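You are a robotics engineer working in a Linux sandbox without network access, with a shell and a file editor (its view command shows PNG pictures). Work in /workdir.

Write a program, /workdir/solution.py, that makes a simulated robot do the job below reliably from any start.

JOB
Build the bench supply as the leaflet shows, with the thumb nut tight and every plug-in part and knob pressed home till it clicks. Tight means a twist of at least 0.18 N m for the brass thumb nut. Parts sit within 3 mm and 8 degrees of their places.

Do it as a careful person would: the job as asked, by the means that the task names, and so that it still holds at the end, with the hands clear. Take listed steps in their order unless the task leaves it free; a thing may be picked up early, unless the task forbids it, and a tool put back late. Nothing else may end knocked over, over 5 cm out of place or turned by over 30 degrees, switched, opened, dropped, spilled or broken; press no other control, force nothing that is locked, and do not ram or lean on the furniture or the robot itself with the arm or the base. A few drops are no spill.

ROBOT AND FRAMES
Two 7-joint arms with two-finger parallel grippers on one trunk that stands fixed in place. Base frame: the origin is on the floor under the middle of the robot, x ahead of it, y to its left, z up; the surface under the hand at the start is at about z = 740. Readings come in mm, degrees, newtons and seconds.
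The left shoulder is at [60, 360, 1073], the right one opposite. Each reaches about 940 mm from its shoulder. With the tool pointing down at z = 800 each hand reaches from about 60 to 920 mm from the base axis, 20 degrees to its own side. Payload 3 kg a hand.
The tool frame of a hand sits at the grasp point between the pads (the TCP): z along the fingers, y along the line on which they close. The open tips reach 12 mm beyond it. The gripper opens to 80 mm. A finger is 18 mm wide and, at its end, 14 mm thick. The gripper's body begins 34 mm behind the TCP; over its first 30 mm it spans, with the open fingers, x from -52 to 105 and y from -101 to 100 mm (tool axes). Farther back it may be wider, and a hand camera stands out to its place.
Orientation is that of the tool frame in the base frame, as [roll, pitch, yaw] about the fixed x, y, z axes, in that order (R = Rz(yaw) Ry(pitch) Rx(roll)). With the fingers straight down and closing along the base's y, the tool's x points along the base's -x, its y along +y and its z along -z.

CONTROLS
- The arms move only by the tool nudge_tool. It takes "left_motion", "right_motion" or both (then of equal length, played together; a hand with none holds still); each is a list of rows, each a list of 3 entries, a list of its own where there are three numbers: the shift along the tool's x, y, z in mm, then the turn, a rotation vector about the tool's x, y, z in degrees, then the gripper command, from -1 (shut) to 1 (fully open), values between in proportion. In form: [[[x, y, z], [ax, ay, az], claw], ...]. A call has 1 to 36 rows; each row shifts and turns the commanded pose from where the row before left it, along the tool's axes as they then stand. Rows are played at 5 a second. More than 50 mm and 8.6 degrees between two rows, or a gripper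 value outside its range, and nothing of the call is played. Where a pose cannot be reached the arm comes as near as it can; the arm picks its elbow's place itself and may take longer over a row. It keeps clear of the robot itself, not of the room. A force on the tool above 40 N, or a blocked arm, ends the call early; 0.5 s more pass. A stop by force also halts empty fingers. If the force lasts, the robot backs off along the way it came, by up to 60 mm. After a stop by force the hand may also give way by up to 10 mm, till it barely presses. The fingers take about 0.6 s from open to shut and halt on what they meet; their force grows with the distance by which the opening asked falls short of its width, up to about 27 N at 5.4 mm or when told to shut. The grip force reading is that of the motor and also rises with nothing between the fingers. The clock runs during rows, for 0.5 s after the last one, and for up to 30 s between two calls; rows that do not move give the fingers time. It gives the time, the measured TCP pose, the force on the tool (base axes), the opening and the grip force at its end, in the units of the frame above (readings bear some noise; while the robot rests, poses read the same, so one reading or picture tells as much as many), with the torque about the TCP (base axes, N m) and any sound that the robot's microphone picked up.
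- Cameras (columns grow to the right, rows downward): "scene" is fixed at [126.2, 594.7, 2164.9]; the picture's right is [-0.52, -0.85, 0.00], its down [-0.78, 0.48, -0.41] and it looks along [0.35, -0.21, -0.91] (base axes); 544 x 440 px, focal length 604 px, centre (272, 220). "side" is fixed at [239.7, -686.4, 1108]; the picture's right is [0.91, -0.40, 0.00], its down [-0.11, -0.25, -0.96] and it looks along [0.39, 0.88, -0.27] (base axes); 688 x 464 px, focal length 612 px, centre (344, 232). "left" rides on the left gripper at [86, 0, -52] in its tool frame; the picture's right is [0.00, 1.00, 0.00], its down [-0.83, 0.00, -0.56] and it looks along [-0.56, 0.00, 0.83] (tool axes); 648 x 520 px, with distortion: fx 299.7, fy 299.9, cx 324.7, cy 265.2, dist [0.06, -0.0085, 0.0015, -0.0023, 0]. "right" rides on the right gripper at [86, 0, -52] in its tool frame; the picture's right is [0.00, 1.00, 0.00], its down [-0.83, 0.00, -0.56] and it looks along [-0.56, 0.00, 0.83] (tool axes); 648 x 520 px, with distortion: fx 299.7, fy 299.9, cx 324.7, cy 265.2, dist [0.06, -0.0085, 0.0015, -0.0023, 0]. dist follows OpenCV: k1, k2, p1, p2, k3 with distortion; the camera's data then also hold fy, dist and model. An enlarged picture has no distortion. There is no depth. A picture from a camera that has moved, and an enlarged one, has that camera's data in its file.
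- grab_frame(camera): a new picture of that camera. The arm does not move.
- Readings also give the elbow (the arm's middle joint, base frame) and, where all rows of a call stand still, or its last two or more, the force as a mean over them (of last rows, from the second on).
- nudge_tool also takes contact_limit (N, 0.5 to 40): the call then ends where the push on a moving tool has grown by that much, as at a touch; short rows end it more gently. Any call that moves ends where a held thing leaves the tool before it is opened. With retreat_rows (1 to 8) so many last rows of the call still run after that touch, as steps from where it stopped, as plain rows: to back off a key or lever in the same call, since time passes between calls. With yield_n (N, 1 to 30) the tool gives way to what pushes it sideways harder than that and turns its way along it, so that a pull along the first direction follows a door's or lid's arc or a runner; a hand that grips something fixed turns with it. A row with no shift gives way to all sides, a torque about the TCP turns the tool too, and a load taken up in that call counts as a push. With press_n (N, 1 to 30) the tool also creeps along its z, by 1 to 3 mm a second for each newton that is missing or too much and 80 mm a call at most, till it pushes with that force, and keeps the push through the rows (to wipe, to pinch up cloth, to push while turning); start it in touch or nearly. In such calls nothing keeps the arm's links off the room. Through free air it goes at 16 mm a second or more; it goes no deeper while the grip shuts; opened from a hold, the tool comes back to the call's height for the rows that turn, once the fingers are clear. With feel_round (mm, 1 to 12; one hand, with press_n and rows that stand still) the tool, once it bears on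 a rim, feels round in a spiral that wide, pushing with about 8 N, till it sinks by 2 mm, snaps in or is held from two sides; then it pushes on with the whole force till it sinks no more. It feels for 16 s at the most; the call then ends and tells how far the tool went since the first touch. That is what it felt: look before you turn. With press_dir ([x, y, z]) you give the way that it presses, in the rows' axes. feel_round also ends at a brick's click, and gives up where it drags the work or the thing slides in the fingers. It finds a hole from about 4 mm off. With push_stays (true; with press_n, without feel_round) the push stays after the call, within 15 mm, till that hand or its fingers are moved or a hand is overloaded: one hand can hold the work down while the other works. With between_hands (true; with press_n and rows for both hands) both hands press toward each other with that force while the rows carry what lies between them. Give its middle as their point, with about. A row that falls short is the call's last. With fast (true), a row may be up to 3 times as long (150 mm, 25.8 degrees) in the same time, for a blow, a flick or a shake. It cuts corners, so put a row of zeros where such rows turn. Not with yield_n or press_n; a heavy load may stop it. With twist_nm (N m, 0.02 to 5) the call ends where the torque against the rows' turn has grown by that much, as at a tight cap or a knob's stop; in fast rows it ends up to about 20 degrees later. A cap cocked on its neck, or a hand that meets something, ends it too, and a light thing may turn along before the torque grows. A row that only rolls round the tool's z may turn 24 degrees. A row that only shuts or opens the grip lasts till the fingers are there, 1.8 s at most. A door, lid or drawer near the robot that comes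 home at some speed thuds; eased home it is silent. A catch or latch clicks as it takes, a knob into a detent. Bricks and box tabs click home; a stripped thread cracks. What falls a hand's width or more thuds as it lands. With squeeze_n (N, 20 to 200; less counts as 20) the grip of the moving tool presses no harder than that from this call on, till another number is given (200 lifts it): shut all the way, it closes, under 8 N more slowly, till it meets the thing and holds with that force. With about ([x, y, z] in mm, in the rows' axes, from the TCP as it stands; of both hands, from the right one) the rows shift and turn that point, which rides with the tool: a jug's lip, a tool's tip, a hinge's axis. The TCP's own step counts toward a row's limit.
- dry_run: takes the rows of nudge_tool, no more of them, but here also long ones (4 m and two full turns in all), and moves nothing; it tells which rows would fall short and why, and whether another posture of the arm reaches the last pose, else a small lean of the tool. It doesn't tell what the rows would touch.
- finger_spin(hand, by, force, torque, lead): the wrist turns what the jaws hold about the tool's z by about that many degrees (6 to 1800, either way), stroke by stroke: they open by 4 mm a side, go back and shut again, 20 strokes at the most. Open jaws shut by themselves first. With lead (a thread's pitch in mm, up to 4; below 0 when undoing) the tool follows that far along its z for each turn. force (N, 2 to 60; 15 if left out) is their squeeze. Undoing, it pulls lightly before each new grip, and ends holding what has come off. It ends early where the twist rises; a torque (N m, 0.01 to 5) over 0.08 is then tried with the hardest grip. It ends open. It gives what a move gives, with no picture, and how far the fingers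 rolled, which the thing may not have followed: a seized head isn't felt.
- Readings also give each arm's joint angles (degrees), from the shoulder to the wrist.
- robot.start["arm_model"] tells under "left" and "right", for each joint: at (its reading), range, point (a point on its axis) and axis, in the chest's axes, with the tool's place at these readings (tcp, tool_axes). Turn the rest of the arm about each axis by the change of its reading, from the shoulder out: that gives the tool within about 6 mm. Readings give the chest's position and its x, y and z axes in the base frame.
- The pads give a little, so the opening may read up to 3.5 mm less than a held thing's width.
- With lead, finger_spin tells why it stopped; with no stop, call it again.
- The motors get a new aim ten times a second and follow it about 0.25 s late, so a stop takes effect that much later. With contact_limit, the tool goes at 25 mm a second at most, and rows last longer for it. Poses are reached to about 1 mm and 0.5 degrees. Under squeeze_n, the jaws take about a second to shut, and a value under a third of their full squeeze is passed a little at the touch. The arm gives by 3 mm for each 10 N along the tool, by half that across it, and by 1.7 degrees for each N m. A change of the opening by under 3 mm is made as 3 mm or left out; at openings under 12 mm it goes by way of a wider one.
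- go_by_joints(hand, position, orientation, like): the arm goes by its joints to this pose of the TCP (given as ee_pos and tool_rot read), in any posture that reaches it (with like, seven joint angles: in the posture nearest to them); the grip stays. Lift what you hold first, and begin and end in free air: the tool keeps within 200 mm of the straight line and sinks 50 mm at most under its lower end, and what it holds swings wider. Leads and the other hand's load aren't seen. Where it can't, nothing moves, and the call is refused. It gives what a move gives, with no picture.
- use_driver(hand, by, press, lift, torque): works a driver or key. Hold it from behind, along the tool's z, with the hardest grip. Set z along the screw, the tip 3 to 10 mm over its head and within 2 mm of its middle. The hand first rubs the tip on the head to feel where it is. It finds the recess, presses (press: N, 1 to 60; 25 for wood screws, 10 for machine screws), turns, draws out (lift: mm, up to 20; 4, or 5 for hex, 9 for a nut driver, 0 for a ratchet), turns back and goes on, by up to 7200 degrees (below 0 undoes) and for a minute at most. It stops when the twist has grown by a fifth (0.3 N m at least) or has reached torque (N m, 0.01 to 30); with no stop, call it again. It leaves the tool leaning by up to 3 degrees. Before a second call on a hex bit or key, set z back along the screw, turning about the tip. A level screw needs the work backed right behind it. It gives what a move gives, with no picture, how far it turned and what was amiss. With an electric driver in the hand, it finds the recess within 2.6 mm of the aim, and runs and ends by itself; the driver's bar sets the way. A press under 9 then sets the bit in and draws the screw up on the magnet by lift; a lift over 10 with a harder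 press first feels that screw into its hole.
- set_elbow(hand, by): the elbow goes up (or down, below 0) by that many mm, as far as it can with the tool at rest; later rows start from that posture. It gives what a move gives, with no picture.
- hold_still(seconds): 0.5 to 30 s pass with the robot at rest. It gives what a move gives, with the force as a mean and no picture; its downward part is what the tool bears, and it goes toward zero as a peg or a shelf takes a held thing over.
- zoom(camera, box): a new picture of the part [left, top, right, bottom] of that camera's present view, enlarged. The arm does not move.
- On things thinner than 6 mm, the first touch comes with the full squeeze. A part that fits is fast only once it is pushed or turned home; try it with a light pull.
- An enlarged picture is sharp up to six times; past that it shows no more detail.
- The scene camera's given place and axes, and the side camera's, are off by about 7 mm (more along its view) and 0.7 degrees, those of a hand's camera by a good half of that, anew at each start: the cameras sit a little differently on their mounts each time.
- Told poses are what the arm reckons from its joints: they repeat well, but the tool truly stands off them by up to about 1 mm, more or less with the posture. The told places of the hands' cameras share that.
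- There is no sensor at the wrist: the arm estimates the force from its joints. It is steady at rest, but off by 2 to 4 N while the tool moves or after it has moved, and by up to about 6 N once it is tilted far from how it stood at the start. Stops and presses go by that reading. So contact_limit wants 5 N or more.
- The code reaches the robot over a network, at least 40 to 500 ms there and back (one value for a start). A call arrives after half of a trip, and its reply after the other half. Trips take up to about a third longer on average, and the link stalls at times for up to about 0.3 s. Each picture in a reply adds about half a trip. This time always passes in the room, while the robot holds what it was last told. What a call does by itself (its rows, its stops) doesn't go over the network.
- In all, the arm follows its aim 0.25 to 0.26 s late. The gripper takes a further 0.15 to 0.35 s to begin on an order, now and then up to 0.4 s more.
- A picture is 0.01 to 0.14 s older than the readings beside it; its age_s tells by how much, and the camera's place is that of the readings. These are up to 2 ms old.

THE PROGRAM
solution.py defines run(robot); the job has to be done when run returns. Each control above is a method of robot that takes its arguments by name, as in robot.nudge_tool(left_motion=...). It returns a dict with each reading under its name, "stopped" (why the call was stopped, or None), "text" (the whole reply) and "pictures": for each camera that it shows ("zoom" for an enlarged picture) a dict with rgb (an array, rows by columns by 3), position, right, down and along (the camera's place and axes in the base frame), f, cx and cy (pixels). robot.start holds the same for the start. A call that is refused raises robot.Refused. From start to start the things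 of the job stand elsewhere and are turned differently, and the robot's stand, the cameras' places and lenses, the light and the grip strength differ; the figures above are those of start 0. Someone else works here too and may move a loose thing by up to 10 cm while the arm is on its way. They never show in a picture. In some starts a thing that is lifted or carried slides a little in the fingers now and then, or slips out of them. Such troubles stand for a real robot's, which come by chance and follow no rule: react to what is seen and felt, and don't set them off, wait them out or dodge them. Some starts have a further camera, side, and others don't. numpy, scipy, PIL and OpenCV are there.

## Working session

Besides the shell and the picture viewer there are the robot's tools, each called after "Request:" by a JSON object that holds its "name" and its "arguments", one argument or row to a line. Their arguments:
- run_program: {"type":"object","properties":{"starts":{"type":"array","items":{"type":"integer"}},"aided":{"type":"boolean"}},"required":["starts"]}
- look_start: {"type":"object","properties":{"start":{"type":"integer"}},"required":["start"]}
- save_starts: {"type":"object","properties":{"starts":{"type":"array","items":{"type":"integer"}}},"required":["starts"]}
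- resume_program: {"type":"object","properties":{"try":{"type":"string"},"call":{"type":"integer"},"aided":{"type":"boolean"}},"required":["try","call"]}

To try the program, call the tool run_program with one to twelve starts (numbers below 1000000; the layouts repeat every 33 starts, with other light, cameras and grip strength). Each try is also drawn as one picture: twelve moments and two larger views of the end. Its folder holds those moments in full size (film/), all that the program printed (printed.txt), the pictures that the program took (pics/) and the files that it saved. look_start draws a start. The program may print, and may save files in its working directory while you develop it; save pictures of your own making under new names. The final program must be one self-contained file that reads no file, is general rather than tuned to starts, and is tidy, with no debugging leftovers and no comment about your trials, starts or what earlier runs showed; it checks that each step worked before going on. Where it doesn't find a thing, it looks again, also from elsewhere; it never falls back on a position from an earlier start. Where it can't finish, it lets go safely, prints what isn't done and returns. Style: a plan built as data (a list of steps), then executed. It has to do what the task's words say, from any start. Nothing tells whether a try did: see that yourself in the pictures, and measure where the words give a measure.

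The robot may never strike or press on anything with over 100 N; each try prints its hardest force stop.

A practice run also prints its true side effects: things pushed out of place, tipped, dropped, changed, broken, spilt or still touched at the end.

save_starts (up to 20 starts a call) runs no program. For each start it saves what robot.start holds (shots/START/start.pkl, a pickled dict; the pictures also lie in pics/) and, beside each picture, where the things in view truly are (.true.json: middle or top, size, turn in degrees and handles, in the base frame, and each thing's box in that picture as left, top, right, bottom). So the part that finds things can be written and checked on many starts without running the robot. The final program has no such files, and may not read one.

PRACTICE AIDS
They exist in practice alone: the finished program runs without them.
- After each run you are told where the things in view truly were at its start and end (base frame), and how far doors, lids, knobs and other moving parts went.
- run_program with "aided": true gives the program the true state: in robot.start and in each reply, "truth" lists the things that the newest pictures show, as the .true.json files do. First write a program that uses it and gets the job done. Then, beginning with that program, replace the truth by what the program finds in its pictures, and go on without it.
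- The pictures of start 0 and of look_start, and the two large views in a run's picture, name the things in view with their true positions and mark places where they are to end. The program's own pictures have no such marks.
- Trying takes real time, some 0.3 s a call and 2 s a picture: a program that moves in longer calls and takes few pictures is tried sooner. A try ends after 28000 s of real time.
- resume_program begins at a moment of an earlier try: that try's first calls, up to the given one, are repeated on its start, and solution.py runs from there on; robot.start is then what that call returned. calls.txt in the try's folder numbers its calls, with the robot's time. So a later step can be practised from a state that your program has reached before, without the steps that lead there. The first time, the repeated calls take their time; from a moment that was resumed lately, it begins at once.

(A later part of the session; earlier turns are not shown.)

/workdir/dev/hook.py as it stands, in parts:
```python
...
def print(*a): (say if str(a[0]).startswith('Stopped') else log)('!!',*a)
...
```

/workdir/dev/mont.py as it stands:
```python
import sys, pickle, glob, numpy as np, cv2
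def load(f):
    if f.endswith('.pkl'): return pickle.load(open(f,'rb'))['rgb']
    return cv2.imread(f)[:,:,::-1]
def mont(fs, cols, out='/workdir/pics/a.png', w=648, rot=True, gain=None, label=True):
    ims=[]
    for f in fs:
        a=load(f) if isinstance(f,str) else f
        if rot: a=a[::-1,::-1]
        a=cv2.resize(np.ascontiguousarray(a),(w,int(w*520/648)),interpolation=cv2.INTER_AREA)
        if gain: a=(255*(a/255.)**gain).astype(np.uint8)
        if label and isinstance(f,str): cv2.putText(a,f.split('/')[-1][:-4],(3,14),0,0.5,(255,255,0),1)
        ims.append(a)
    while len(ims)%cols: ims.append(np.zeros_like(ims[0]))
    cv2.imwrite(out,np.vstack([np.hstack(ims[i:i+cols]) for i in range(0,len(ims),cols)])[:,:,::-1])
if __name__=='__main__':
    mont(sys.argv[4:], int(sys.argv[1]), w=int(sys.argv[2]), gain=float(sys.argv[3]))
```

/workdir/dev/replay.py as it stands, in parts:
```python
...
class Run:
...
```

```bash
cd /workdir/dev; rm -f ../pics/a.png; python3 mont.py 3 520 1 ../runs/021_start12/o0534_held_capacitor0.jpg ../runs/021_start12/o0537_held_capacitor0.jpg ../runs/021_start12/o0540_held_capacitor0.jpg ../runs/021_start13/o0677_held_capacitor0.jpg ../runs/021_start13/o0690_part_capacitor0.jpg ../runs/021_start13/o0694_find0.jpg; cat ../src/f_find.py
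```

```text
# ---------------------------------------------------------------- finding things

def sight_fingers(views):
    """Shifts the mount of a camera till the pads show where they are in its pictures."""
    camera, pads = views[0].camera, [Shape(finger_solids(view.opening)[:2], 1, 2) for view in views]
    offsets = itertools.product(np.arange(-12, 13, 1.5), np.arange(-12, 13, 1.5), np.arange(-16, 17, 2))
    facing = frame(camera.mount[:3, :3] @ turn(X, -15)[:3, :3])

    def merit(shifts):
        return sum(likeness(shape, [view], view.tool @ shifts)[0] for view, shape in zip(views, pads))

    def fitted(moved):
        step, support = fit_edges(list(zip(views, pads)), lambda by: [inverse(camera.mount) @ moved @ shift(by)] * len(pads),
                                  (2, 2, 2), (1, 0.6, 0.4))
        return support, moved @ shift(step)

    shifts, _ = climb(merit, [shift(carry(facing, offset)) for offset in offsets], [0.6, 0.6, 0.6, 0, 0, 0], keep=24,
                      apart=lambda pose, others: distances(pose, others).min() > 2.9)
    support, moved = max(map(fitted, shifts), key=lambda fit: fit[0])
    camera.mount = inverse(moved) @ camera.mount
    return support


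def align(shape, views, pose, spread, doubt, reaches=(2.5, 1.5, 0.9, 0.6)):
    """A flat-lying shape's pose, searched for within spread (mm) of a guess, and its support."""
    steps = np.linspace(-spread, spread, int(spread / 1.2) * 2 + 1)
    seeds = [shift(x, y, 0) @ pose for x in steps for y in steps]
    turns = np.degrees(spread / shape.size.max()) / 3
    poses, _ = climb(lambda poses: likeness(shape, views, poses)[0], seeds,
                     [1.5, 1.5, min(doubt[2], 1.5), 0, 0, turns], keep=8,
                     apart=lambda pose, others: distances(pose, others).min() > 2.5)
    return max((refine(shape, views, pose, doubt, reaches) for pose in poses[:3]), key=lambda fit: fit[1])


def distances(pose, others):
    return np.linalg.norm(others[:, :3, 3] - pose[:3, 3], axis=1)


def calibrate(finger_views, board_views, board):
    """Fits a camera's mount and the board's pose to pictures of the fingers and of the board."""
    camera = board_views[0].camera
    pairs = [(view, Shape(finger_solids(view.opening), 0.4, 20)) for view in finger_views]
    found = [inverse(camera.mount)] * len(pairs)
    for view in board_views:
        pose, support = align(BOARD, [view], board, 8, (4, 4, 4, 0.5, 0.5, 1))
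        if support > 0.6:
            pairs.append((view, BOARD))
            found.append(inverse(view.pose) @ pose)
    if len(pairs) < len(finger_views) + 2:
        return board, 0.0

    def seen_with(values):
        tool_seen, moved = inverse(camera.mount) @ nudged(values[:6]), board @ nudged(values[6:])
        return [tool_seen @ inverse(view.tool) @ moved if shape is BOARD else tool_seen for view, shape in pairs]

    def misses(values):
        rows = [values / doubt]
        for (view, shape), seen, alone in zip(pairs, seen_with(values), found):
            points = shape.edge[::25]
            pixels = view.pixels(carry(alone, points))
            rows.append((view.pixels(carry(seen, points)) - pixels)[view.shows(pixels)].ravel())
        return np.concatenate(rows)

    doubt = np.array([1, 1, 1, 1, 1, 1, 6, 6, 6, 0.02, 0.02, 2])
    rough = least_squares(misses, np.zeros(12), loss='soft_l1').x
    rest, support = fit_edges(pairs, lambda values: seen_with(rough + values), doubt, (1.2, 0.8, 0.5))
    camera.mount = inverse(nudged((rough + rest)[:6])) @ camera.mount
    return board @ nudged((rough + rest)[6:]), support


def spots_of(shape, views, corners, heights, count):
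    """Places between two corners of the bench that have the colours of a shape, at any of some heights."""
    x, y = np.meshgrid(*(np.arange(low, high, 3.0) for low, high in zip(*corners)))
    shares = np.bincount(shape.paint, minlength=len(PAINTS)) / len(shape.paint)
    paints = np.flatnonzero(shares[:len(PAINTS)] > 0.15)
    layers = [view.evidence[..., paints].max(2).clip(0).astype(np.float32) for view in views]
    width, best, spots = np.median(shape.size) / 3, 0, []
    for height in heights:
        points, total, weight = np.dstack([x, y, 0 * x + height]), 0, 0.3
        for view, layer in zip(views, layers):
            pixels = view.project(points)
            shown = view.shows(pixels)
            total = total + shown * cv2.remap(layer, pixels.astype(np.float32), None, cv2.INTER_LINEAR)
            weight = weight + shown
        score = cv2.GaussianBlur(total / weight / 127, (0, 0), width / 3)
        best = np.maximum(best, (score - 0.8 * cv2.GaussianBlur(score, (0, 0), width * 1.2)) * (weight > 1))
    while len(spots) < count and best.max() > 0.04:
        spots.append(np.array([x.flat[best.argmax()], y.flat[best.argmax()], heights[0]]))
        best[np.hypot(x - spots[-1][0], y - spots[-1][1]) < 2.2 * width] = 0
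    return spots


def best_views(views, point, count):
    """The pictures that show most of the surroundings of a point, and that largest."""
    around = point + 20 * DIRECTIONS[::8]

    def worth(view):
        ahead = carry(inverse(view.pose), point)
        return view.shows(view.project(around)).mean() ** 2 * view.lens[0, 0] / np.linalg.norm(ahead)
    return [view for view in sorted(views, key=worth, reverse=True)[:count] if worth(view) > 0.15]


def find_board(views, height):
    """The board's pose and its support, without a guess."""
    for spot in spots_of(BOARD, views, ((250, -400), (1000, 900)), [height], 1):
        shown = best_views(views, spot, 1) or views[:1]
        steps = np.arange(-48, 49, 8)
        seeds = [shift(spot + [x, y, 0]) @ turn(Z, yaw) for yaw in range(0, 360, 6) for x in steps for y in steps]
        poses, _ = climb(lambda poses: likeness(BOARD, shown, poses)[0], seeds, [5, 5, 1, 0, 0, 2], keep=24)
        return max((align(BOARD, shown, pose @ turn(Z, half), 9, (4, 4, 4, 0.5, 0.5, 2))
                    for pose in poses[:2] for half in (0, 180)), key=lambda fit: fit[1])
    return None, 0.0


def find_mat(views, board):
    """The pose of the mat that the board lies on, and its support."""
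    seeds = [shift(board[:3, 3] + [x, y, -16]) for x in np.arange(-130, 131, 3) for y in np.arange(-250, 251, 4)]
    poses, _ = climb(lambda poses: likeness(MAT, views, poses)[0], seeds, [3, 3, 0, 0, 0, 1.5], keep=20)
    return refine(MAT, views, poses[0], (4, 4, 0.01, 0.01, 0.01, 1), (4, 2.5, 1.5, 1))


def find_leaflet(views, mat):
    """The pose of the leaflet that leans behind the mat, and its support."""
    seeds = [mat @ shift(x, y, 0) @ LEAFLET_ON_MAT for x in np.arange(-50, 51, 4) for y in np.arange(-150, 151, 5)]
    poses, _ = climb(lambda poses: likeness(LEAFLET, views, poses)[0], seeds, [4, 4, 0, 0, 0, 3], keep=20)
    return refine(LEAFLET, views, poses[0], (5, 5, 1, 0.5, 1, 2), (4, 2.5, 1.5))


class Ground:
    """The heights that loose parts can rest on."""
    CORNER, CELL = np.array([100, -700]), 2.0

    def __init__(self, table, things):
        self.heights = np.full((900, 550), table, np.float32)
        outlines = [carry(pose, solid.corners) for solids, pose in things for solid in solids]
        for points in sorted(outlines, key=lambda points: points[:, 2].max()):
            cells = np.int32(16 * (points[:, :2] - self.CORNER) / self.CELL)
            cv2.fillConvexPoly(self.heights, cv2.convexHull(cells), float(points[:, 2].max()), shift=4)
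        self.heights = cv2.erode(self.heights, np.ones((2, 2), np.uint8))

    def under(self, points):
        cells = np.clip((points[..., :2] - self.CORNER) / self.CELL + 0.5, 0, [549, 899]).astype(int)
        return self.heights[cells[..., 1], cells[..., 0]]

    def drop(self, kind, poses):
        """The poses raised or lowered till the part touches."""
        points = kind.rim @ poses[:, :3, :3].transpose(0, 2, 1) + poses[:, None, :3, 3]
        poses = poses.copy()
        poses[:, 2, 3] += (self.under(points) - points[..., 2]).max(1)
        return poses


RESTS = [np.eye(4), turn(X, 90), turn(Y, 90), turn(X, 180)]


@dataclass
class Sighting:
    kind: Kind
    pose: np.ndarray
    quality: float
    support: float

    @property
    def worth(self):
        """How sure it is from afar, where colour tells most."""
        return self.quality + 0.3 * self.support

    @property
    def firmness(self):
        """How sure it is from close by, where edges tell most."""
        return self.support + 0.5 * self.quality


def search_part(kind, views, spot, ground, guess=None):
    """The likeliest pose of a part that rests near a spot."""
    random = np.random.default_rng(1)
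    steps = np.array([-1, 0, 1]) * kind.radius / 4
    seeds = np.array([shift(spot + [x, y, 0]) @ turn(Z, yaw) @ rest
                      for rest in RESTS for yaw in range(0, 360, 15) for x in steps for y in steps])
    seeds = np.vstack([seeds, jittered(seeds, [3, 3, 0, 16, 16, 5], random)])
    if guess is not None:
        seeds = np.vstack([seeds, [guess], jittered(np.array([guess] * 200), [1.5, 1.5, 0, 4, 4, 4], random)])

    coarse = [view.reduced(spot) for view in views]

    def merit(poses):
        quality, area = likeness(kind.shape, coarse, poses)
        askew = np.sqrt(1 - np.minimum(abs(poses[:, 2, 2:] if kind.round else poses[:, 2, :3]), 1) ** 2)
        askew = np.minimum(askew.min(1), abs(poses[:, 2, 2])) if kind.round else askew.min(1)
        unusual = 0.15 * np.minimum(askew, 0.3) + 0.08 * (poses[:, 2, 2] < -0.7)
        return quality * (area / kind.radius ** 2) ** 0.3 - unusual

    def apart(pose, others):
        alike = others[:, :3, 2] @ pose[:3, 2] > 0.95
        if not kind.round:
            alike &= abs(others[:, :3, 0] @ pose[:3, 0]) > 0.95
        return not (alike & (distances(pose, others) < kind.radius / 3)).any()

    poses, scores = climb(merit, seeds, [2.5, 2.5, 0, 8, 8, 8], 10, lambda poses: ground.drop(kind, poses), apart=apart)
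    fits = [refine(kind.shape, views, pose, (2, 2, 1.5, 5, 5, 5), (1.8, 1.2, 0.8, 0.6))
            for pose in poses[:3][scores[:3] > scores[0] - 0.06]]
    if guess is not None:
        fits.append(refine(kind.shape, views, guess, (3, 3, 2, 5, 5, 5), (3, 1.8, 1.2, 0.8, 0.6)))
    poses, supports = (np.array(column) for column in zip(*fits))
    scores = merit(poses) + 0.3 * supports
    best = (scores if guess is None else scores + supports - np.minimum(distances(guess, poses), 10) / 70).argmax()
    return Sighting(kind, poses[best], likeness(kind.shape, coarse, poses)[0][best], supports[best])


def search_held(kind, views, guess, tool, spread):
    """The likeliest pose of a part in the fingers; spread is along and about the tool's axes."""
    spread = np.array(spread, float)
    coarse = [view.reduced(guess[:3, 3]) for view in views]
    seeds = np.vstack([[guess], jittered(np.array([guess] * 1500), spread, np.random.default_rng(2), tool)])

    def merit(poses):
        shifts = (poses[:, :3, 3] - guess[:3, 3]) @ tool[:3, :3]
        turns = Rotation.from_matrix(poses[:, :3, :3] @ guess[:3, :3].T).as_rotvec(degrees=True) @ tool[:3, :3]
        return likeness(kind.shape, coarse, poses)[0] - 0.012 * ((np.c_[shifts, turns] / spread) ** 2).sum(1)

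    poses, _ = climb(merit, seeds, spread / 3, 8, axes=tool)
    fits = [refine(kind.shape, views, pose, spread / 2, (1.5, 1, 0.7, 0.5), tool) for pose in (guess, *poses[:2])]
    poses, supports = (np.array(column) for column in zip(*fits))
    best = (merit(poses) + 1.5 * supports).argmax()
    return Sighting(kind, poses[best], likeness(kind.shape, coarse, poses)[0][best], supports[best])


def overlap(kind, pose, other, other_pose):
    """Whether two parts would have to lie in one another."""
    if np.linalg.norm(pose[:3, 3] - other_pose[:3, 3]) > kind.radius + other.radius:
        return False
    return any((abs(carry(inverse(there) @ here, 0.6 * a.rim)) < b.shape.size / 2).all(1).mean() > 0.1
               for a, here, b, there in ((kind, pose, other, other_pose), (other, other_pose, kind, pose)))


def find_parts(kinds, views, corners, ground, mirages):
    """Sightings of as many of the wanted parts as the pictures show, but for known mirages."""
    sightings = []
    for kind in sorted(dict.fromkeys(kinds), key=lambda kind: -list(PAINTS.values())[kind.shape.main_paint].contrast):
        wanted, found = kinds.count(kind), []
        heights = ground.heights.min() + np.array([18, 10 + kind.height])
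        for spot in spots_of(kind.shape, views, corners, heights, 24):
            shown = best_views(views, spot, 3)
            if not shown or any(s.worth > 0.85 and np.linalg.norm((s.pose[:3, 3] - spot)[:2]) < 0.6 * s.kind.radius
                                for s in sightings if s.kind.shape.main_paint != kind.shape.main_paint):
                continue
            sighting = search_part(kind, shown, spot, ground)
            if sighting.worth > 0.9 or not any(
                    other is kind and np.linalg.norm(point - sighting.pose[:3, 3]) < 15 for other, point in mirages):
                found.append(sighting)
            alike = sum(other.shape.main_paint == kind.shape.main_paint for other in kinds)
            if len(found) >= (alike + 2 if sum(s.worth > 0.7 for s in found) >= wanted else alike + 9):
                break
        sightings += found
    taken = []
    for sighting in sorted(sightings, key=lambda sighting: -sighting.worth):
        if (sighting.quality > 0.2 and sum(s.kind is sighting.kind for s in taken) < kinds.count(sighting.kind)
                and not any(overlap(sighting.kind, sighting.pose, s.kind, s.pose) for s in taken)):
            taken.append(sighting)
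    return taken
```

View /workdir/pics/a.png

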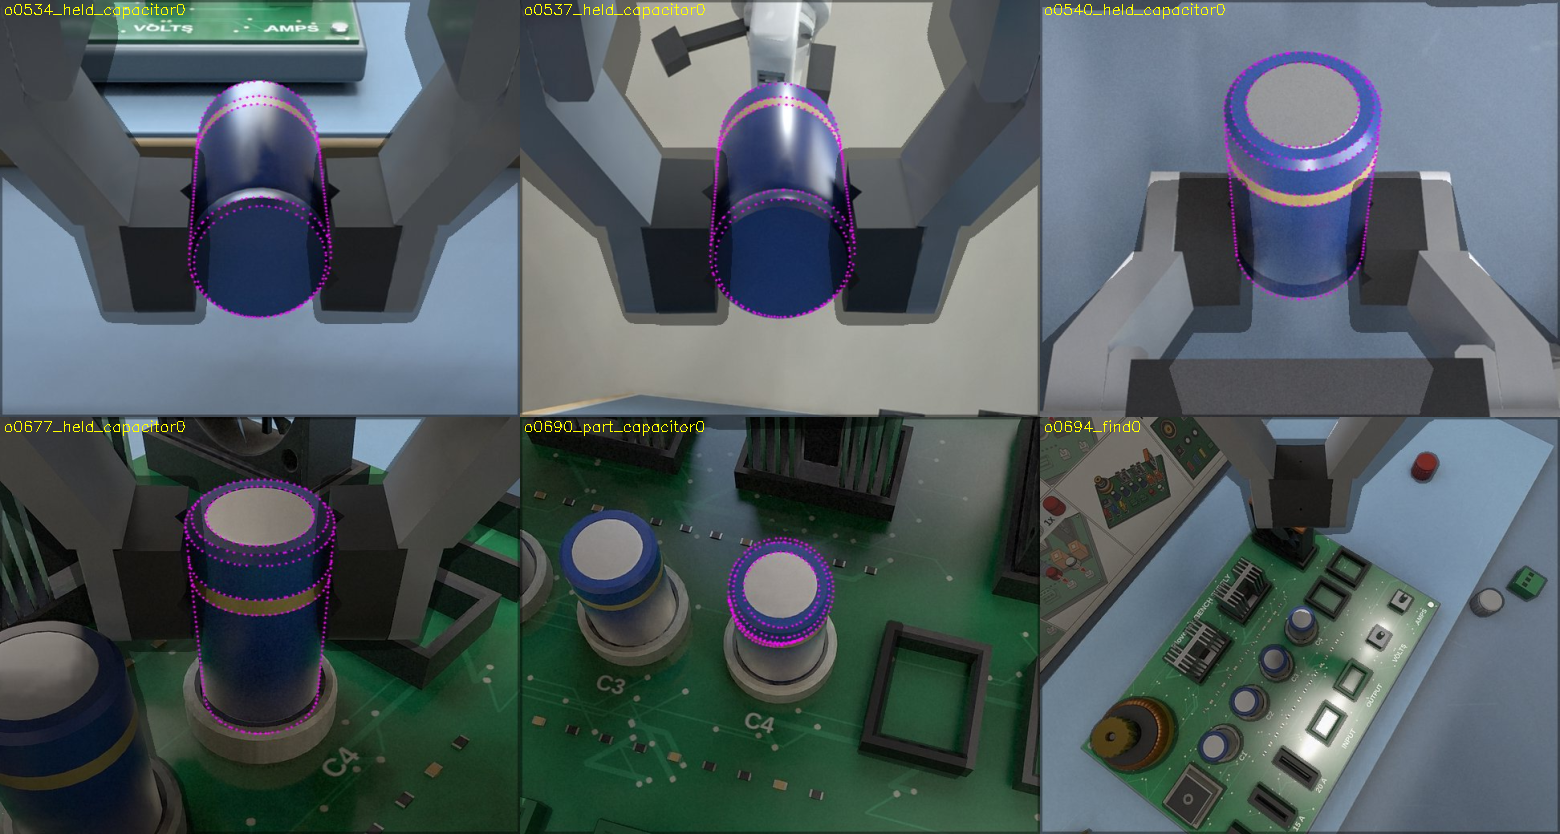

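```bash
cd /workdir/runs; for s in 5 9 11 12 13 14 15 17; do echo "## $s"; grep -E "finger_spin|EXP nut" 021_start$s/log.txt | sed -e "s/{.*}//" -e 's/  */ /g' | cut -c1-330; done; cat 021_start15/printed.txt | tail -30 | cut -c1-600
```

```text
## 5
[130] finger_spin left n0 t271 p[710.7 240.9 827.7] r[-179.8 -0.5 -54. ] F[-1. -0.8 0.4] M[0.13, -0.11, 0.01] q o42.9 g0.0 fingers rolled: 1140.0 | strokes: 7
[136] finger_spin left n0 t338 p[711.4 240.2 826.3] r[179.5 -0.3 -44.9] F[-0.3 -0.7 -0.1] M[0.06, 0.03, 0.08] q o41.8 g0.1 fingers rolled: 890.0 | strokes: 6
[137] finger_spin left n0 t382 p[711. 239.7 826.5] r[180. 0.3 47.3] F[0.2 0.2 0.8] M[0.03, 0.04, 0.08] q o41.6 g0.0 the twist at the wrist rose to the torque asked for fingers rolled: 194.0 | strokes: 6
[151] EXP nut 1.0:0.22 2.2:0.26 4.3:0.30 6.7:0.12 9.5:0.16 13.1:0.21 17.3:0.11 22.0:0.07 27.3:-0.08 32.7:-0.10
## 9
[147] finger_spin left n0 t299 p[724.3 297.9 827.8] r[-179.6 -1.3 -43.3] F[1.4 1.7 1. ] M[-0.32, 0.09, 0.1] q o41.9 g0.0 fingers rolled: 1120.0 | strokes: 7
[150] finger_spin left n0 t364 p[724.9 297.5 825. ] r[179.8 -0.3 -44. ] F[1.9 0.4 0.4] M[-0.12, 0.23, 0.17] q o41.9 g0.1 fingers rolled: 900.0 | strokes: 6
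[151] finger_spin left n0 t389 p[724.8 297.6 825.3] r[-180. 0. 51.4] F[ 1.3 -0.1 0.3] M[-0.1, 0.06, 0.08] q o41.9 g0.0 the twist at the wrist rose to the torque asked for fingers rolled: 135.0 | strokes: 3
[165] EXP nut 0.9:-0.08 2.6:-0.14 4.2:0.24 6.8:-0.05 9.9:0.30 13.3:-0.03 17.4:-0.06 21.9:-0.15 27.1:-0.19 32.8:-0.20
## 11
[157] finger_spin left n0 t368 p[675.3 448.2 829.2] r[180. -2. -33.] F[-0.4 -0.2 -0.8] M[0.01, -0.02, 0.06] q o41.9 g0.1 fingers rolled: 1120.0 | strokes: 7
[160] finger_spin left n0 t434 p[675. 448. 826.4] r[-179.2 -0.1 -33.2] F[ 0.7 1.3 -0.7] M[-0.08, 0.12, 0.02] q o41.9 g0.1 fingers rolled: 900.0 | strokes: 6
[164] finger_spin left n0 t511 p[675.3 448.8 827.8] r[-179.8 -0.9 -48.3] F[-0.1 0.7 -0.2] M[0.03, -0.03, 0.13] q o41.6 g0.1 fingers rolled: 900.0 | strokes: 8
[166] finger_spin left n0 t588 p[673.7 448.6 828.8] r[179.9 -0.7 68.8] F[-1. 0. -2.5] M[0.02, -0.09, -0.04] q o42.6 g0.0 fingers rolled: 662.0 | strokes: 8
[173] finger_spin left n0 t632 p[676.5 447. 826.8] r[179.9 -0.4 141.8] F[-0.2 0. -0.3] M[0.1, -0.03, 0.05] q o42.6 g0.0 the twist at the wrist rose to the torque asked for fingers rolled: 164.0 | strokes: 5
[187] EXP nut 0.9:0.18 2.7:0.04 4.7:0.07 7.1:0.05 10.3:0.00 13.7:-0.14 18.0:-0.15 22.3:-0.33 27.5:-0.35 32.6:0.07
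## 12
[128] finger_spin left n0 t312 p[675.5 297.6 828.6] r[-179.4 -0.5 -52.5] F[-0.3 -0.1 1.3] M[0.05, -0.1, 0.02] q o41.9 g0.1 fingers rolled: 1130.0 | strokes: 7
[134] finger_spin left n0 t381 p[674.7 297.5 825.1] r[179.3 0.1 -43.4] F[ 0.3 -0.6 -0.3] M[0.0, -0.02, 0.11] q o41.9 g0.1 fingers rolled: 890.0 | strokes: 6
[141] finger_spin left n0 t422 p[675.5 297.8 826.5] r[-180. -0.5 47. ] F[0. 0.4 0.6] M[-0.02, 0.03, 0.02] q o41.5 g0.0 the twist at the wrist rose to the torque asked for fingers rolled: 135.0 | strokes: 4
[155] EXP nut 0.8:0.10 2.0:0.15 4.1:0.07 6.4:0.01 9.6:0.36 13.1:0.22 17.0:0.28 21.9:0.04 26.9:-0.03 32.7:-0.30
## 13
[146] finger_spin left n0 t296 p[676.5 297.2 831.1] r[179.3 1.5 -43.5] F[-0.5 -0.5 0.3] M[-0.13, -0.18, 0.17] q o41.6 g0.0 fingers rolled: 1110.0 | strokes: 7
[149] finger_spin left n0 t360 p[676.1 297.2 828.7] r[-179.7 0.4 -43.5] F[-3.4 1.1 -0.2] M[-0.09, -0.34, 0.04] q o41.6 g0.1 fingers rolled: 900.0 | strokes: 6
[151] finger_spin left n0 t424 p[675.9 296.7 826.9] r[179.9 0. 87.8] F[-1.7 1.3 -1.5] M[-0.44, -0.13, -0.13] q o42.0 g0.0 the twist at the wrist rose to the torque asked for fingers rolled: 377.0 | strokes: 8
[163] EXP nut 1.0:0.01 2.6:-0.06 4.8:0.10 7.4:0.00 10.2:-0.17 14.0:-0.03 18.1:-0.36 22.6:-0.42
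## 14
[127] finger_spin left n0 t280 p[675.1 348. 828. ] r[-179.6 1.2 -38.5] F[ 2.4 0.3 -0.9] M[0.0, 0.03, -0.01] q o43.3 g0.0 fingers rolled: 1120.0 | strokes: 7
[129] finger_spin left n0 t343 p[675.6 347.2 825.2] r[-179.3 0.2 -39.1] F[ 2.7 1.4 -1.6] M[-0.19, 0.08, 0.06] q o42.9 g0.0 fingers rolled: 900.0 | strokes: 6
[131] finger_spin left n0 t404 p[675.5 347.4 824.8] r[ 180. -0.1 -141.5] F[ 2.4 1.7 -1.1] M[-0.13, 0.03, -0.01] q o41.8 g0.1 the twist at the wrist rose to the torque asked for fingers rolled: 314.0 | strokes: 7
[145] EXP nut 0.8:0.12 2.4:0.10 4.2:0.30 6.8:0.20 9.8:0.19 13.2:0.12 17.5:0.20 22.0:-0.06 27.0:0.02 32.9:0.06
## 15
[154] finger_spin left n0 t401 p[775.7 296.8 828.2] r[-178.1 -2.2 -39.3] F[0.5 0.7 0.1] M[0.09, -0.02, 0.17] q o41.9 g0.0 fingers rolled: 1120.0 | strokes: 7
[161] finger_spin left n0 t470 p[775.3 296.8 826.5] r[-180. 0. -39.6] F[-0.1 0.2 -0.8] M[0.11, -0.04, 0.2] q o41.9 g0.0 fingers rolled: 900.0 | strokes: 6
[162] finger_spin left n0 t536 p[774.1 296.7 827.9] r[-179.9 -0.4 -38.4] F[-0.1 -0.4 0.5] M[0.18, 0.14, 0.03] q o41.9 g0.0 fingers rolled: 900.0 | strokes: 6
[165] finger_spin left n0 t614 p[774.9 297. 828.2] r[180. 0. 138.5] F[ 0.3 -0.8 -0.6] M[0.18, 0.07, 0.01] q o41.7 g0.1 the twist at the wrist rose to the torque asked for fingers rolled: 330.0 | strokes: 9
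[179] EXP nut 0.7:0.08 2.2:-0.21 4.3:0.04 6.9:-0.21 9.9:-0.14 13.5:-0.17 17.6:-0.11 22.3:-0.30 27.2:-0.16 32.1:0.03
## 17
[127] finger_spin left n0 t293 p[725.3 347.1 828.9] r[-179. -1.9 -40.2] F[ 0.6 1.3 -0.4] M[-0.1, 0.03, 0.14] q o42.5 g0.0 fingers rolled: 1130.0 | strokes: 7
[131] finger_spin left n0 t358 p[725.1 347.7 825.9] r[-179.9 -0.6 -40.5] F[ 0.2 0.6 -0.5] M[-0.12, 0.19, 0.02] q o42.5 g0.2 fingers rolled: 900.0 | strokes: 6
[134] finger_spin left n0 t420 p[725.3 348. 827.6] r[180. 0. -40.8] F[ 0.7 0.4 -0.6] M[0.13, -0.08, 0.01] q o43.2 g0.0 fingers rolled: 600.0 | strokes: 7
[135] finger_spin left n0 t457 p[724.4 348.2 828. ] r[-180. -0.1 156.4] F[ 0.6 1.4 -1.8] M[-0.04, 0.08, 0.09] q o42.1 g0.0 the twist at the wrist rose to the torque asked for fingers rolled: 223.0 | strokes: 4
[149] EXP nut 1.5:0.16 2.7:0.14 4.8:-0.13 7.5:-0.06 10.5:-0.12 14.1:-0.04 18.1:-0.05 22.6:0.01 27.4:-0.06 32.8:0.02
[1234] real 3231s, 230 pictures
```

```bash
cd /workdir/dev; python3 - <<'E'
from replay import *
for s in (9,15,11):
    r=Run(f'021_start{s}/')
    for v in r.d['views']:
        for t in v['truth']:
            if 'nut' in t['name'] and (v['n'] in range(130,200) or v['n']>1150): print(s,v['n'],t); break
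E
ls ../runs/021_start15 | grep -v "^o0\|^o1"; sed -n 150,170p ../runs/021_start15/calls.txt | cut -c1-200
```

```text
9 130 {'name': 'brass thumb nut', 'centre': [764.0, 543.0, 759.0], 'size': [28.0, 28.0, 15.0], 'yaw': 141.0, 'tilt': 0, 'foot_top_z': [752.0, 767.0]}
9 136 {'name': 'brass thumb nut', 'centre': [764.0, 543.0, 805.0], 'size': [28.0, 28.0, 15.0], 'yaw': 140.0, 'tilt': 0, 'foot_top_z': [797.0, 812.0]}
9 138 {'name': 'brass thumb nut', 'centre': [726.0, 298.0, 880.0], 'size': [28.0, 28.0, 15.0], 'yaw': 137.0, 'tilt': 2, 'foot_top_z': [872.0, 888.0]}
9 140 {'name': 'brass thumb nut', 'centre': [726.0, 296.0, 839.0], 'size': [28.0, 28.0, 15.0], 'yaw': 137.0, 'tilt': 2, 'foot_top_z': [831.0, 847.0]}
9 168 {'name': 'brass thumb nut', 'centre': [725.0, 297.0, 815.0], 'size': [28.0, 28.0, 15.0], 'yaw': 116.0, 'tilt': 0, 'foot_top_z': [808.0, 823.0]}
9 172 {'name': 'brass thumb nut', 'centre': [725.0, 297.0, 815.0], 'size': [28.0, 28.0, 15.0], 'yaw': 116.0, 'tilt': 0, 'foot_top_z': [808.0, 823.0]}
9 175 {'name': 'brass thumb nut', 'centre': [725.0, 297.0, 815.0], 'size': [28.0, 28.0, 15.0], 'yaw': 116.0, 'tilt': 0, 'foot_top_z': [808.0, 823.0]}
9 181 {'name': 'brass thumb nut', 'centre': [725.0, 297.0, 815.0], 'size': [28.0, 28.0, 15.0], 'yaw': 116.0, 'tilt': 0, 'foot_top_z': [808.0, 823.0]}
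9 186 {'name': 'brass thumb nut', 'centre': [725.0, 297.0, 815.0], 'size': [28.0, 28.0, 15.0], 'yaw': 116.0, 'tilt': 0, 'foot_top_z': [808.0, 823.0]}
9 190 {'name': 'brass thumb nut', 'centre': [725.0, 297.0, 815.0], 'size': [28.0, 28.0, 15.0], 'yaw': 116.0, 'tilt': 0, 'foot_top_z': [808.0, 823.0]}
9 1152 {'name': 'brass thumb nut', 'centre': [725.0, 297.0, 815.0], 'size': [28.0, 28.0, 15.0], 'yaw': 116.0, 'tilt': 0, 'foot_top_z': [808.0, 823.0]}
9 1155 {'name': 'brass thumb nut', 'centre': [725.0, 297.0, 815.0], 'size': [28.0, 28.0, 15.0], 'yaw': 116.0, 'tilt': 0, 'foot_top_z': [808.0, 823.0]}
9 1158 {'name': 'brass thumb nut', 'centre': [725.0, 297.0, 815.0], 'size': [28.0, 28.0, 15.0], 'yaw': 116.0, 'tilt': 0, 'foot_top_z': [808.0, 823.0]}
9 1160 {'name': 'brass thumb nut', 'centre': [725.0, 297.0, 815.0], 'size': [28.0, 28.0, 15.0], 'yaw': 116.0, 'tilt': 0, 'foot_top_z': [808.0, 823.0]}
9 1166 {'name': 'brass thumb nut', 'centre': [725.0, 297.0, 815.0], 'size': [28.0, 28.0, 15.0], 'yaw': 116.0, 'tilt': 0, 'foot_top_z': [808.0, 823.0]}
9 1168 {'name': 'brass thumb nut', 'centre': [725.0, 297.0, 815.0], 'size': [28.0, 28.0, 15.0], 'yaw': 116.0, 'tilt': 0, 'foot_top_z': [808.0, 823.0]}
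9 1170 {'name': 'brass thumb nut', 'centre': [725.0, 297.0, 815.0], 'size': [28.0, 28.0, 15.0], 'yaw': 116.0, 'tilt': 0, 'foot_top_z': [808.0, 823.0]}
9 1188 {'name': 'brass thumb nut', 'centre': [725.0, 297.0, 815.0], 'size': [28.0, 28.0, 15.0], 'yaw': 116.0, 'tilt': 0, 'foot_top_z': [808.0, 823.0]}
9 1192 {'name': 'brass thumb nut', 'centre': [725.0, 297.0, 815.0], 'size': [28.0, 28.0, 15.0], 'yaw': 116.0, 'tilt': 0, 'foot_top_z': [808.0, 823.0]}
9 1194 {'name': 'brass thumb nut', 'centre': [725.0, 297.0, 815.0], 'size': [28.0, 28.0, 15.0], 'yaw': 116.0, 'tilt': 0, 'foot_top_z': [808.0, 823.0]}
15 132 {'name': 'brass thumb nut', 'centre': [399.0, 38.0, 819.0], 'size': [28.0, 28.0, 15.0], 'yaw': 121.0, 'tilt': 53, 'foot_top_z': [800.0, 838.0]}
15 135 {'name': 'brass thumb nut', 'centre': [399.0, 38.0, 819.0], 'size': [28.0, 28.0, 15.0], 'yaw': 121.0, 'tilt': 53, 'foot_top_z': [800.0, 838.0]}
15 143 {'name': 'brass thumb nut', 'centre': [399.0, 39.0, 819.0], 'size': [28.0, 28.0, 15.0], 'yaw': 121.0, 'tilt': 53, 'foot_top_z': [799.0, 838.0]}
15 147 {'name': 'brass thumb nut', 'centre': [776.0, 298.0, 880.0], 'size': [28.0, 28.0, 15.0], 'yaw': 109.0, 'tilt': 1, 'foot_top_z': [872.0, 888.0]}
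15 149 {'name': 'brass thumb nut', 'centre': [775.0, 297.0, 840.0], 'size': [28.0, 28.0, 15.0], 'yaw': 109.0, 'tilt': 1, 'foot_top_z': [832.0, 848.0]}
15 182 {'name': 'brass thumb nut', 'centre': [775.0, 297.0, 815.0], 'size': [28.0, 28.0, 15.0], 'yaw': 95.0, 'tilt': 0, 'foot_top_z': [808.0, 823.0]}
15 187 {'name': 'brass thumb nut', 'centre': [775.0, 297.0, 815.0], 'size': [28.0, 28.0, 15.0], 'yaw': 95.0, 'tilt': 0, 'foot_top_z': [808.0, 823.0]}
15 190 {'name': 'brass thumb nut', 'centre': [775.0, 297.0, 815.0], 'size': [28.0, 28.0, 15.0], 'yaw': 95.0, 'tilt': 0, 'foot_top_z': [808.0, 823.0]}
15 196 {'name': 'brass thumb nut', 'centre': [775.0, 297.0, 815.0], 'size': [28.0, 28.0, 15.0], 'yaw': 95.0, 'tilt': 0, 'foot_top_z': [808.0, 823.0]}
15 1151 {'name': 'brass thumb nut', 'centre': [775.0, 297.0, 815.0], 'size': [28.0, 28.0, 15.0], 'yaw': 95.0, 'tilt': 0, 'foot_top_z': [808.0, 823.0]}
15 1153 {'name': 'brass thumb nut', 'centre': [775.0, 297.0, 815.0], 'size': [28.0, 28.0, 15.0], 'yaw': 95.0, 'tilt': 0, 'foot_top_z': [808.0, 823.0]}
15 1156 {'name': 'brass thumb nut', 'centre': [775.0, 297.0, 815.0], 'size': [28.0, 28.0, 15.0], 'yaw': 95.0, 'tilt': 0, 'foot_top_z': [808.0, 823.0]}
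15 1163 {'name': 'brass thumb nut', 'centre': [775.0, 297.0, 815.0], 'size': [28.0, 28.0, 15.0], 'yaw': 95.0, 'tilt': 0, 'foot_top_z': [808.0, 823.0]}
15 1165 {'name': 'brass thumb nut', 'centre': [775.0, 297.0, 815.0], 'size': [28.0, 28.0, 15.0], 'yaw': 95.0, 'tilt': 0, 'foot_top_z': [808.0, 823.0]}
15 1167 {'name': 'brass thumb nut', 'centre': [775.0, 297.0, 815.0], 'size': [28.0, 28.0, 15.0], 'yaw': 95.0, 'tilt': 0, 'foot_top_z': [808.0, 823.0]}
15 1182 {'name': 'brass thumb nut', 'centre': [775.0, 297.0, 815.0], 'size': [28.0, 28.0, 15.0], 'yaw': 95.0, 'tilt': 0, 'foot_top_z': [808.0, 823.0]}
15 1184 {'name': 'brass thumb nut', 'centre': [775.0, 297.0, 815.0], 'size': [28.0, 28.0, 15.0], 'yaw': 95.0, 'tilt': 0, 'foot_top_z': [808.0, 823.0]}
15 1188 {'name': 'brass thumb nut', 'centre': [775.0, 297.0, 815.0], 'size': [28.0, 28.0, 15.0], 'yaw': 95.0, 'tilt': 0, 'foot_top_z': [808.0, 823.0]}
15 1191 {'name': 'brass thumb nut', 'centre': [775.0, 297.0, 815.0], 'size': [28.0, 28.0, 15.0], 'yaw': 95.0, 'tilt': 0, 'foot_top_z': [808.0, 823.0]}
15 1197 {'name': 'brass thumb nut', 'centre': [775.0, 297.0, 815.0], 'size': [28.0, 28.0, 15.0], 'yaw': 95.0, 'tilt': 0, 'foot_top_z': [808.0, 823.0]}
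15 1199 {'name': 'brass thumb nut', 'centre': [775.0, 297.0, 815.0], 'size': [28.0, 28.0, 15.0], 'yaw': 95.0, 'tilt': 0, 'foot_top_z': [808.0, 823.0]}
15 1201 {'name': 'brass thumb nut', 'centre': [775.0, 297.0, 815.0], 'size': [28.0, 28.0, 15.0], 'yaw': 95.0, 'tilt': 0, 'foot_top_z': [808.0, 823.0]}
15 1215 {'name': 'brass thumb nut', 'centre': [775.0, 297.0, 815.0], 'size': [28.0, 28.0, 15.0], 'yaw': 95.0, 'tilt': 0, 'foot_top_z': [808.0, 823.0]}
15 1228 {'name': 'brass thumb nut', 'centre': [775.0, 297.0, 815.0], 'size': [28.0, 28.0, 15.0], 'yaw': 95.0, 'tilt': 0, 'foot_top_z': [808.0, 823.0]}
15 1231 {'name': 'brass thumb nut', 'centre': [775.0, 297.0, 815.0], 'size': [28.0, 28.0, 15.0], 'yaw': 95.0, 'tilt': 0, 'foot_top_z': [808.0, 823.0]}
15 1233 {'name': 'brass thumb nut', 'centre': [775.0, 297.0, 815.0], 'size': [28.0, 28.0, 15.0], 'yaw': 95.0, 'tilt': 0, 'foot_top_z': [808.0, 823.0]}
11 133 {'name': 'brass thumb nut', 'centre': [601.0, 679.0, 804.0], 'size': [28.0, 28.0, 15.0], 'yaw': 0.0, 'tilt': 0, 'foot_top_z': [797.0, 812.0]}
11 135 {'name': 'brass thumb nut', 'centre': [676.0, 447.0, 880.0], 'size': [28.0, 28.0, 15.0], 'yaw': 37.0, 'tilt': 1, 'foot_top_z': [872.0, 888.0]}
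11 137 {'name': 'brass thumb nut', 'centre': [676.0, 447.0, 840.0], 'size': [28.0, 28.0, 15.0], 'yaw': 37.0, 'tilt': 2, 'foot_top_z': [832.0, 848.0]}
11 146 {'name': 'brass thumb nut', 'centre': [676.0, 448.0, 880.0], 'size': [28.0, 28.0, 15.0], 'yaw': 52.0, 'tilt': 1, 'foot_top_z': [873.0, 888.0]}
11 148 {'name': 'brass thumb nut', 'centre': [675.0, 447.0, 839.0], 'size': [28.0, 28.0, 15.0], 'yaw': 52.0, 'tilt': 2, 'foot_top_z': [831.0, 847.0]}
11 190 {'name': 'brass thumb nut', 'centre': [676.0, 447.0, 815.0], 'size': [28.0, 28.0, 15.0], 'yaw': 37.0, 'tilt': 0, 'foot_top_z': [808.0, 823.0]}
11 194 {'name': 'brass thumb nut', 'centre': [676.0, 447.0, 815.0], 'size': [28.0, 28.0, 15.0], 'yaw': 37.0, 'tilt': 0, 'foot_top_z': [808.0, 823.0]}
11 198 {'name': 'brass thumb nut', 'centre': [676.0, 447.0, 815.0], 'size': [28.0, 28.0, 15.0], 'yaw': 37.0, 'tilt': 0, 'foot_top_z': [808.0, 823.0]}
calls.txt
dev.pkl
film
film.png
final0.jpg
final70.jpg
log.txt
pics
printed.txt
solution.py
150 329.7 s nudge_tool
151 331.1 s nudge_tool
152 333.8 s nudge_tool
153 335.6 s nudge_tool
154 401.0 s finger_spin
155 402.8 s nudge_tool
156 404.1 s nudge_tool
157 405.3 s nudge_tool
158 406.6 s nudge_tool
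159 408.0 s nudge_tool
160 409.2 s nudge_tool
161 470.1 s finger_spin
162 535.6 s finger_spin
163 537.3 s nudge_tool
164 538.6 s nudge_tool
165 613.7 s finger_spin
166 615.2 s nudge_tool
167 618.0 s nudge_tool
168 620.1 s nudge_tool
169 621.8 s nudge_tool
170 623.5 s nudge_tool
```

```bash
cd /workdir; cat > dev/exp_nut2.py <<'E'
import numpy as np
def run(robot):
    def yaw():
        r=robot.zoom(camera='left',box=[224,100,424,300]); t=[t for t in r.get('truth',[]) if 'nut' in t['name']]
        return (t[0]['yaw'],t[0]['centre'][2]) if t else None
    def spin(**k):
        r=robot.finger_spin(hand='left',lead=1.0 if k['by']>0 else -1.0,**k)
        print(list(k.values()),r['fingers rolled'],r.get('strokes'),(r['stopped'] or '')[:60],yaw(),f"t{r['t']:.0f} z{r['left_ee_pos'][2]}", 'crack'*('crack' in r['text'])); return r
    def rows(rows,**k):
        return robot.nudge_tool(left_motion=rows,**k)
    print(yaw()); n=0
    for i in range(8):
        n+=bool(spin(by=60,force=15,torque=0.28)['stopped'])
        if n>=3: break
    for claw in (0.05,-1):
        rows([[[0,0,0],[0,0,0],claw]]*4); out=[]
        for i in range(5):
            r=rows([[[0,0,0],[0,0,4],claw]]+[[[0,0,0],[0,0,0],claw]]*3); out.append((r['left_moment'][2],yaw()[0]))
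        print(claw,r['left_grasp_force'],out)
    rows([[[0,0,0],[0,0,0],0.05]]*4)
    for tq in (0.4,0.4): spin(by=60,force=15,torque=tq)
    spin(by=60,force=60,torque=0.6)
    for f in (4,7,10,15,25): spin(by=-30,force=f,torque=0.07)
E
cp solution.py /tmp/sol_dev.py; cp dev/exp_nut2.py solution.py; sed -n 148,152p runs/021_start9/calls.txt
```

```text
148 300.7 s nudge_tool
149 301.7 s nudge_tool
150 363.9 s finger_spin
151 389.2 s finger_spin
152 390.1 s nudge_tool
```

Request:
{"name": "resume_program", "arguments": {
  "try": "021_start9",
  "call": 150,
  "aided": true
}}

```text
start 9: the program ran to its end; ended at 622 s after 54 calls; force stops 0; side effects: none; picture: runs/022_start9/film.png
truly, at the start (base frame, mm): supply chassis middle [666.0, 194.0, 786.0], turned -90.0 degrees; ring transformer middle [841.0, 603.0, 762.0], turned -99.0 degrees; clamp disc middle [647.0, 598.0, 757.0], turned 58.0 degrees; brass thumb nut middle [764.0, 543.0, 759.0], turned 141.0 degrees; finned regulator middle [703.0, -150.0, 763.0], turned 53.0 degrees; finned regulator middle [559.0, -11.0, 763.0], turned 102.0 degrees; fan cassette middle [523.0, -163.0, 757.0], turned -180.0 degrees; square rectifier middle [626.0, 443.0, 760.0], turned -77.0 degrees; blue capacitor middle [674.0, 555.0, 763.0], turned 104.0 degrees; blue capacitor middle [773.0, 408.0, 763.0], turned 172.0 degrees; blue capacitor middle [503.0, 342.0, 751.0], turned 67.0 degrees; blue capacitor middle [533.0, 627.0, 751.0], turned 151.0 degrees; orange relay middle [584.0, -179.0, 762.0], turned -62.0 degrees; orange relay middle [870.0, -155.0, 750.0], turned -106.0 degrees; red blade fuse middle [762.0, 614.0, 749.0], turned 73.0 degrees; blue blade fuse middle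 [556.0, 563.0, 757.0], turned -40.0 degrees
truly, at the end (base frame, mm): supply chassis middle [666.0, 194.0, 786.0], turned -90.0 degrees; ring transformer middle [725.0, 297.0, 782.0], turned 83.0 degrees; clamp disc middle [725.0, 298.0, 802.0], turned -48.0 degrees; brass thumb nut middle [725.0, 298.0, 815.0], turned 116.0 degrees; finned regulator middle [703.0, -150.0, 763.0], turned 53.0 degrees; finned regulator middle [559.0, -11.0, 763.0], turned 102.0 degrees; fan cassette middle [521.0, -164.0, 757.0], turned -180.0 degrees; square rectifier middle [626.0, 443.0, 760.0], turned -77.0 degrees; blue capacitor middle [674.0, 555.0, 763.0], turned 104.0 degrees; blue capacitor middle [773.0, 408.0, 763.0], turned 172.0 degrees; blue capacitor middle [503.0, 342.0, 751.0], turned 67.0 degrees; blue capacitor middle [533.0, 627.0, 751.0], turned 151.0 degrees; orange relay middle [584.0, -179.0, 762.0], turned -94.0 degrees; orange relay middle [870.0, -155.0, 750.0], turned -106.0 degrees; red blade fuse middle [762.0, 615.0, 749.0], turned 72.0 degrees; blue blade fuse middle [556.0, 563.0, 757.0], turned -40.0 degrees
(-89.0, 816.0)
[60, 15, 0.28] 60.0 1  (-149.0, 816.0) t378 z824.5 
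[60, 15, 0.28] 60.0 1  (151.0, 815.0) t393 z824.4 
[60, 15, 0.28] 24.0 2 the twist at the wrist rose to the torque asked for (131.0, 815.0) t415 z824.1 
[60, 15, 0.28] 60.0 2  (130.0, 815.0) t430 z824.8 
[60, 15, 0.28] 2.0 2 the twist at the wrist rose to the torque asked for (128.0, 815.0) t442 z824.8 
[60, 15, 0.28] 60.0 3  (128.0, 815.0) t466 z824.9 
[60, 15, 0.28] 1.0 2 the twist at the wrist rose to the torque asked for (128.0, 815.0) t485 z825.0 
0.05 0.1 [(0.18, 128.0), (0.18, 128.0), (0.33, 128.0), (0.18, 128.0), (0.07, 128.0)]
-1 38.8 [(0.14, 128.0), (0.56, 126.0), (0.44, 123.0), (0.23, 120.0), (0.35, 117.0)]
[60, 15, 0.4] 60.0 2  (117.0, 815.0) t527 z826.1 
[60, 15, 0.4] 60.0 2  (117.0, 815.0) t543 z825.9 
[60, 60, 0.6] 60.0 2  (116.0, 815.0) t560 z826.2 
[-30, 4, 0.07] 0.0 2 the twist at the wrist rose to the torque asked for (116.0, 815.0) t572 z826.3 
[-30, 7, 0.07] 0.0 2 the twist at the wrist rose to the torque asked for (116.0, 815.0) t584 z826.3 
[-30, 10, 0.07] -1.0 2 the twist at the wrist rose to the torque asked for (116.0, 815.0) t597 z826.5 
[-30, 15, 0.07] 0.0 2 the twist at the wrist rose to the torque asked for (116.0, 815.0) t609 z826.6 
[-30, 25, 0.07] 0.0 2 the twist at the wrist rose to the torque asked for (116.0, 815.0) t622 z826.6
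```

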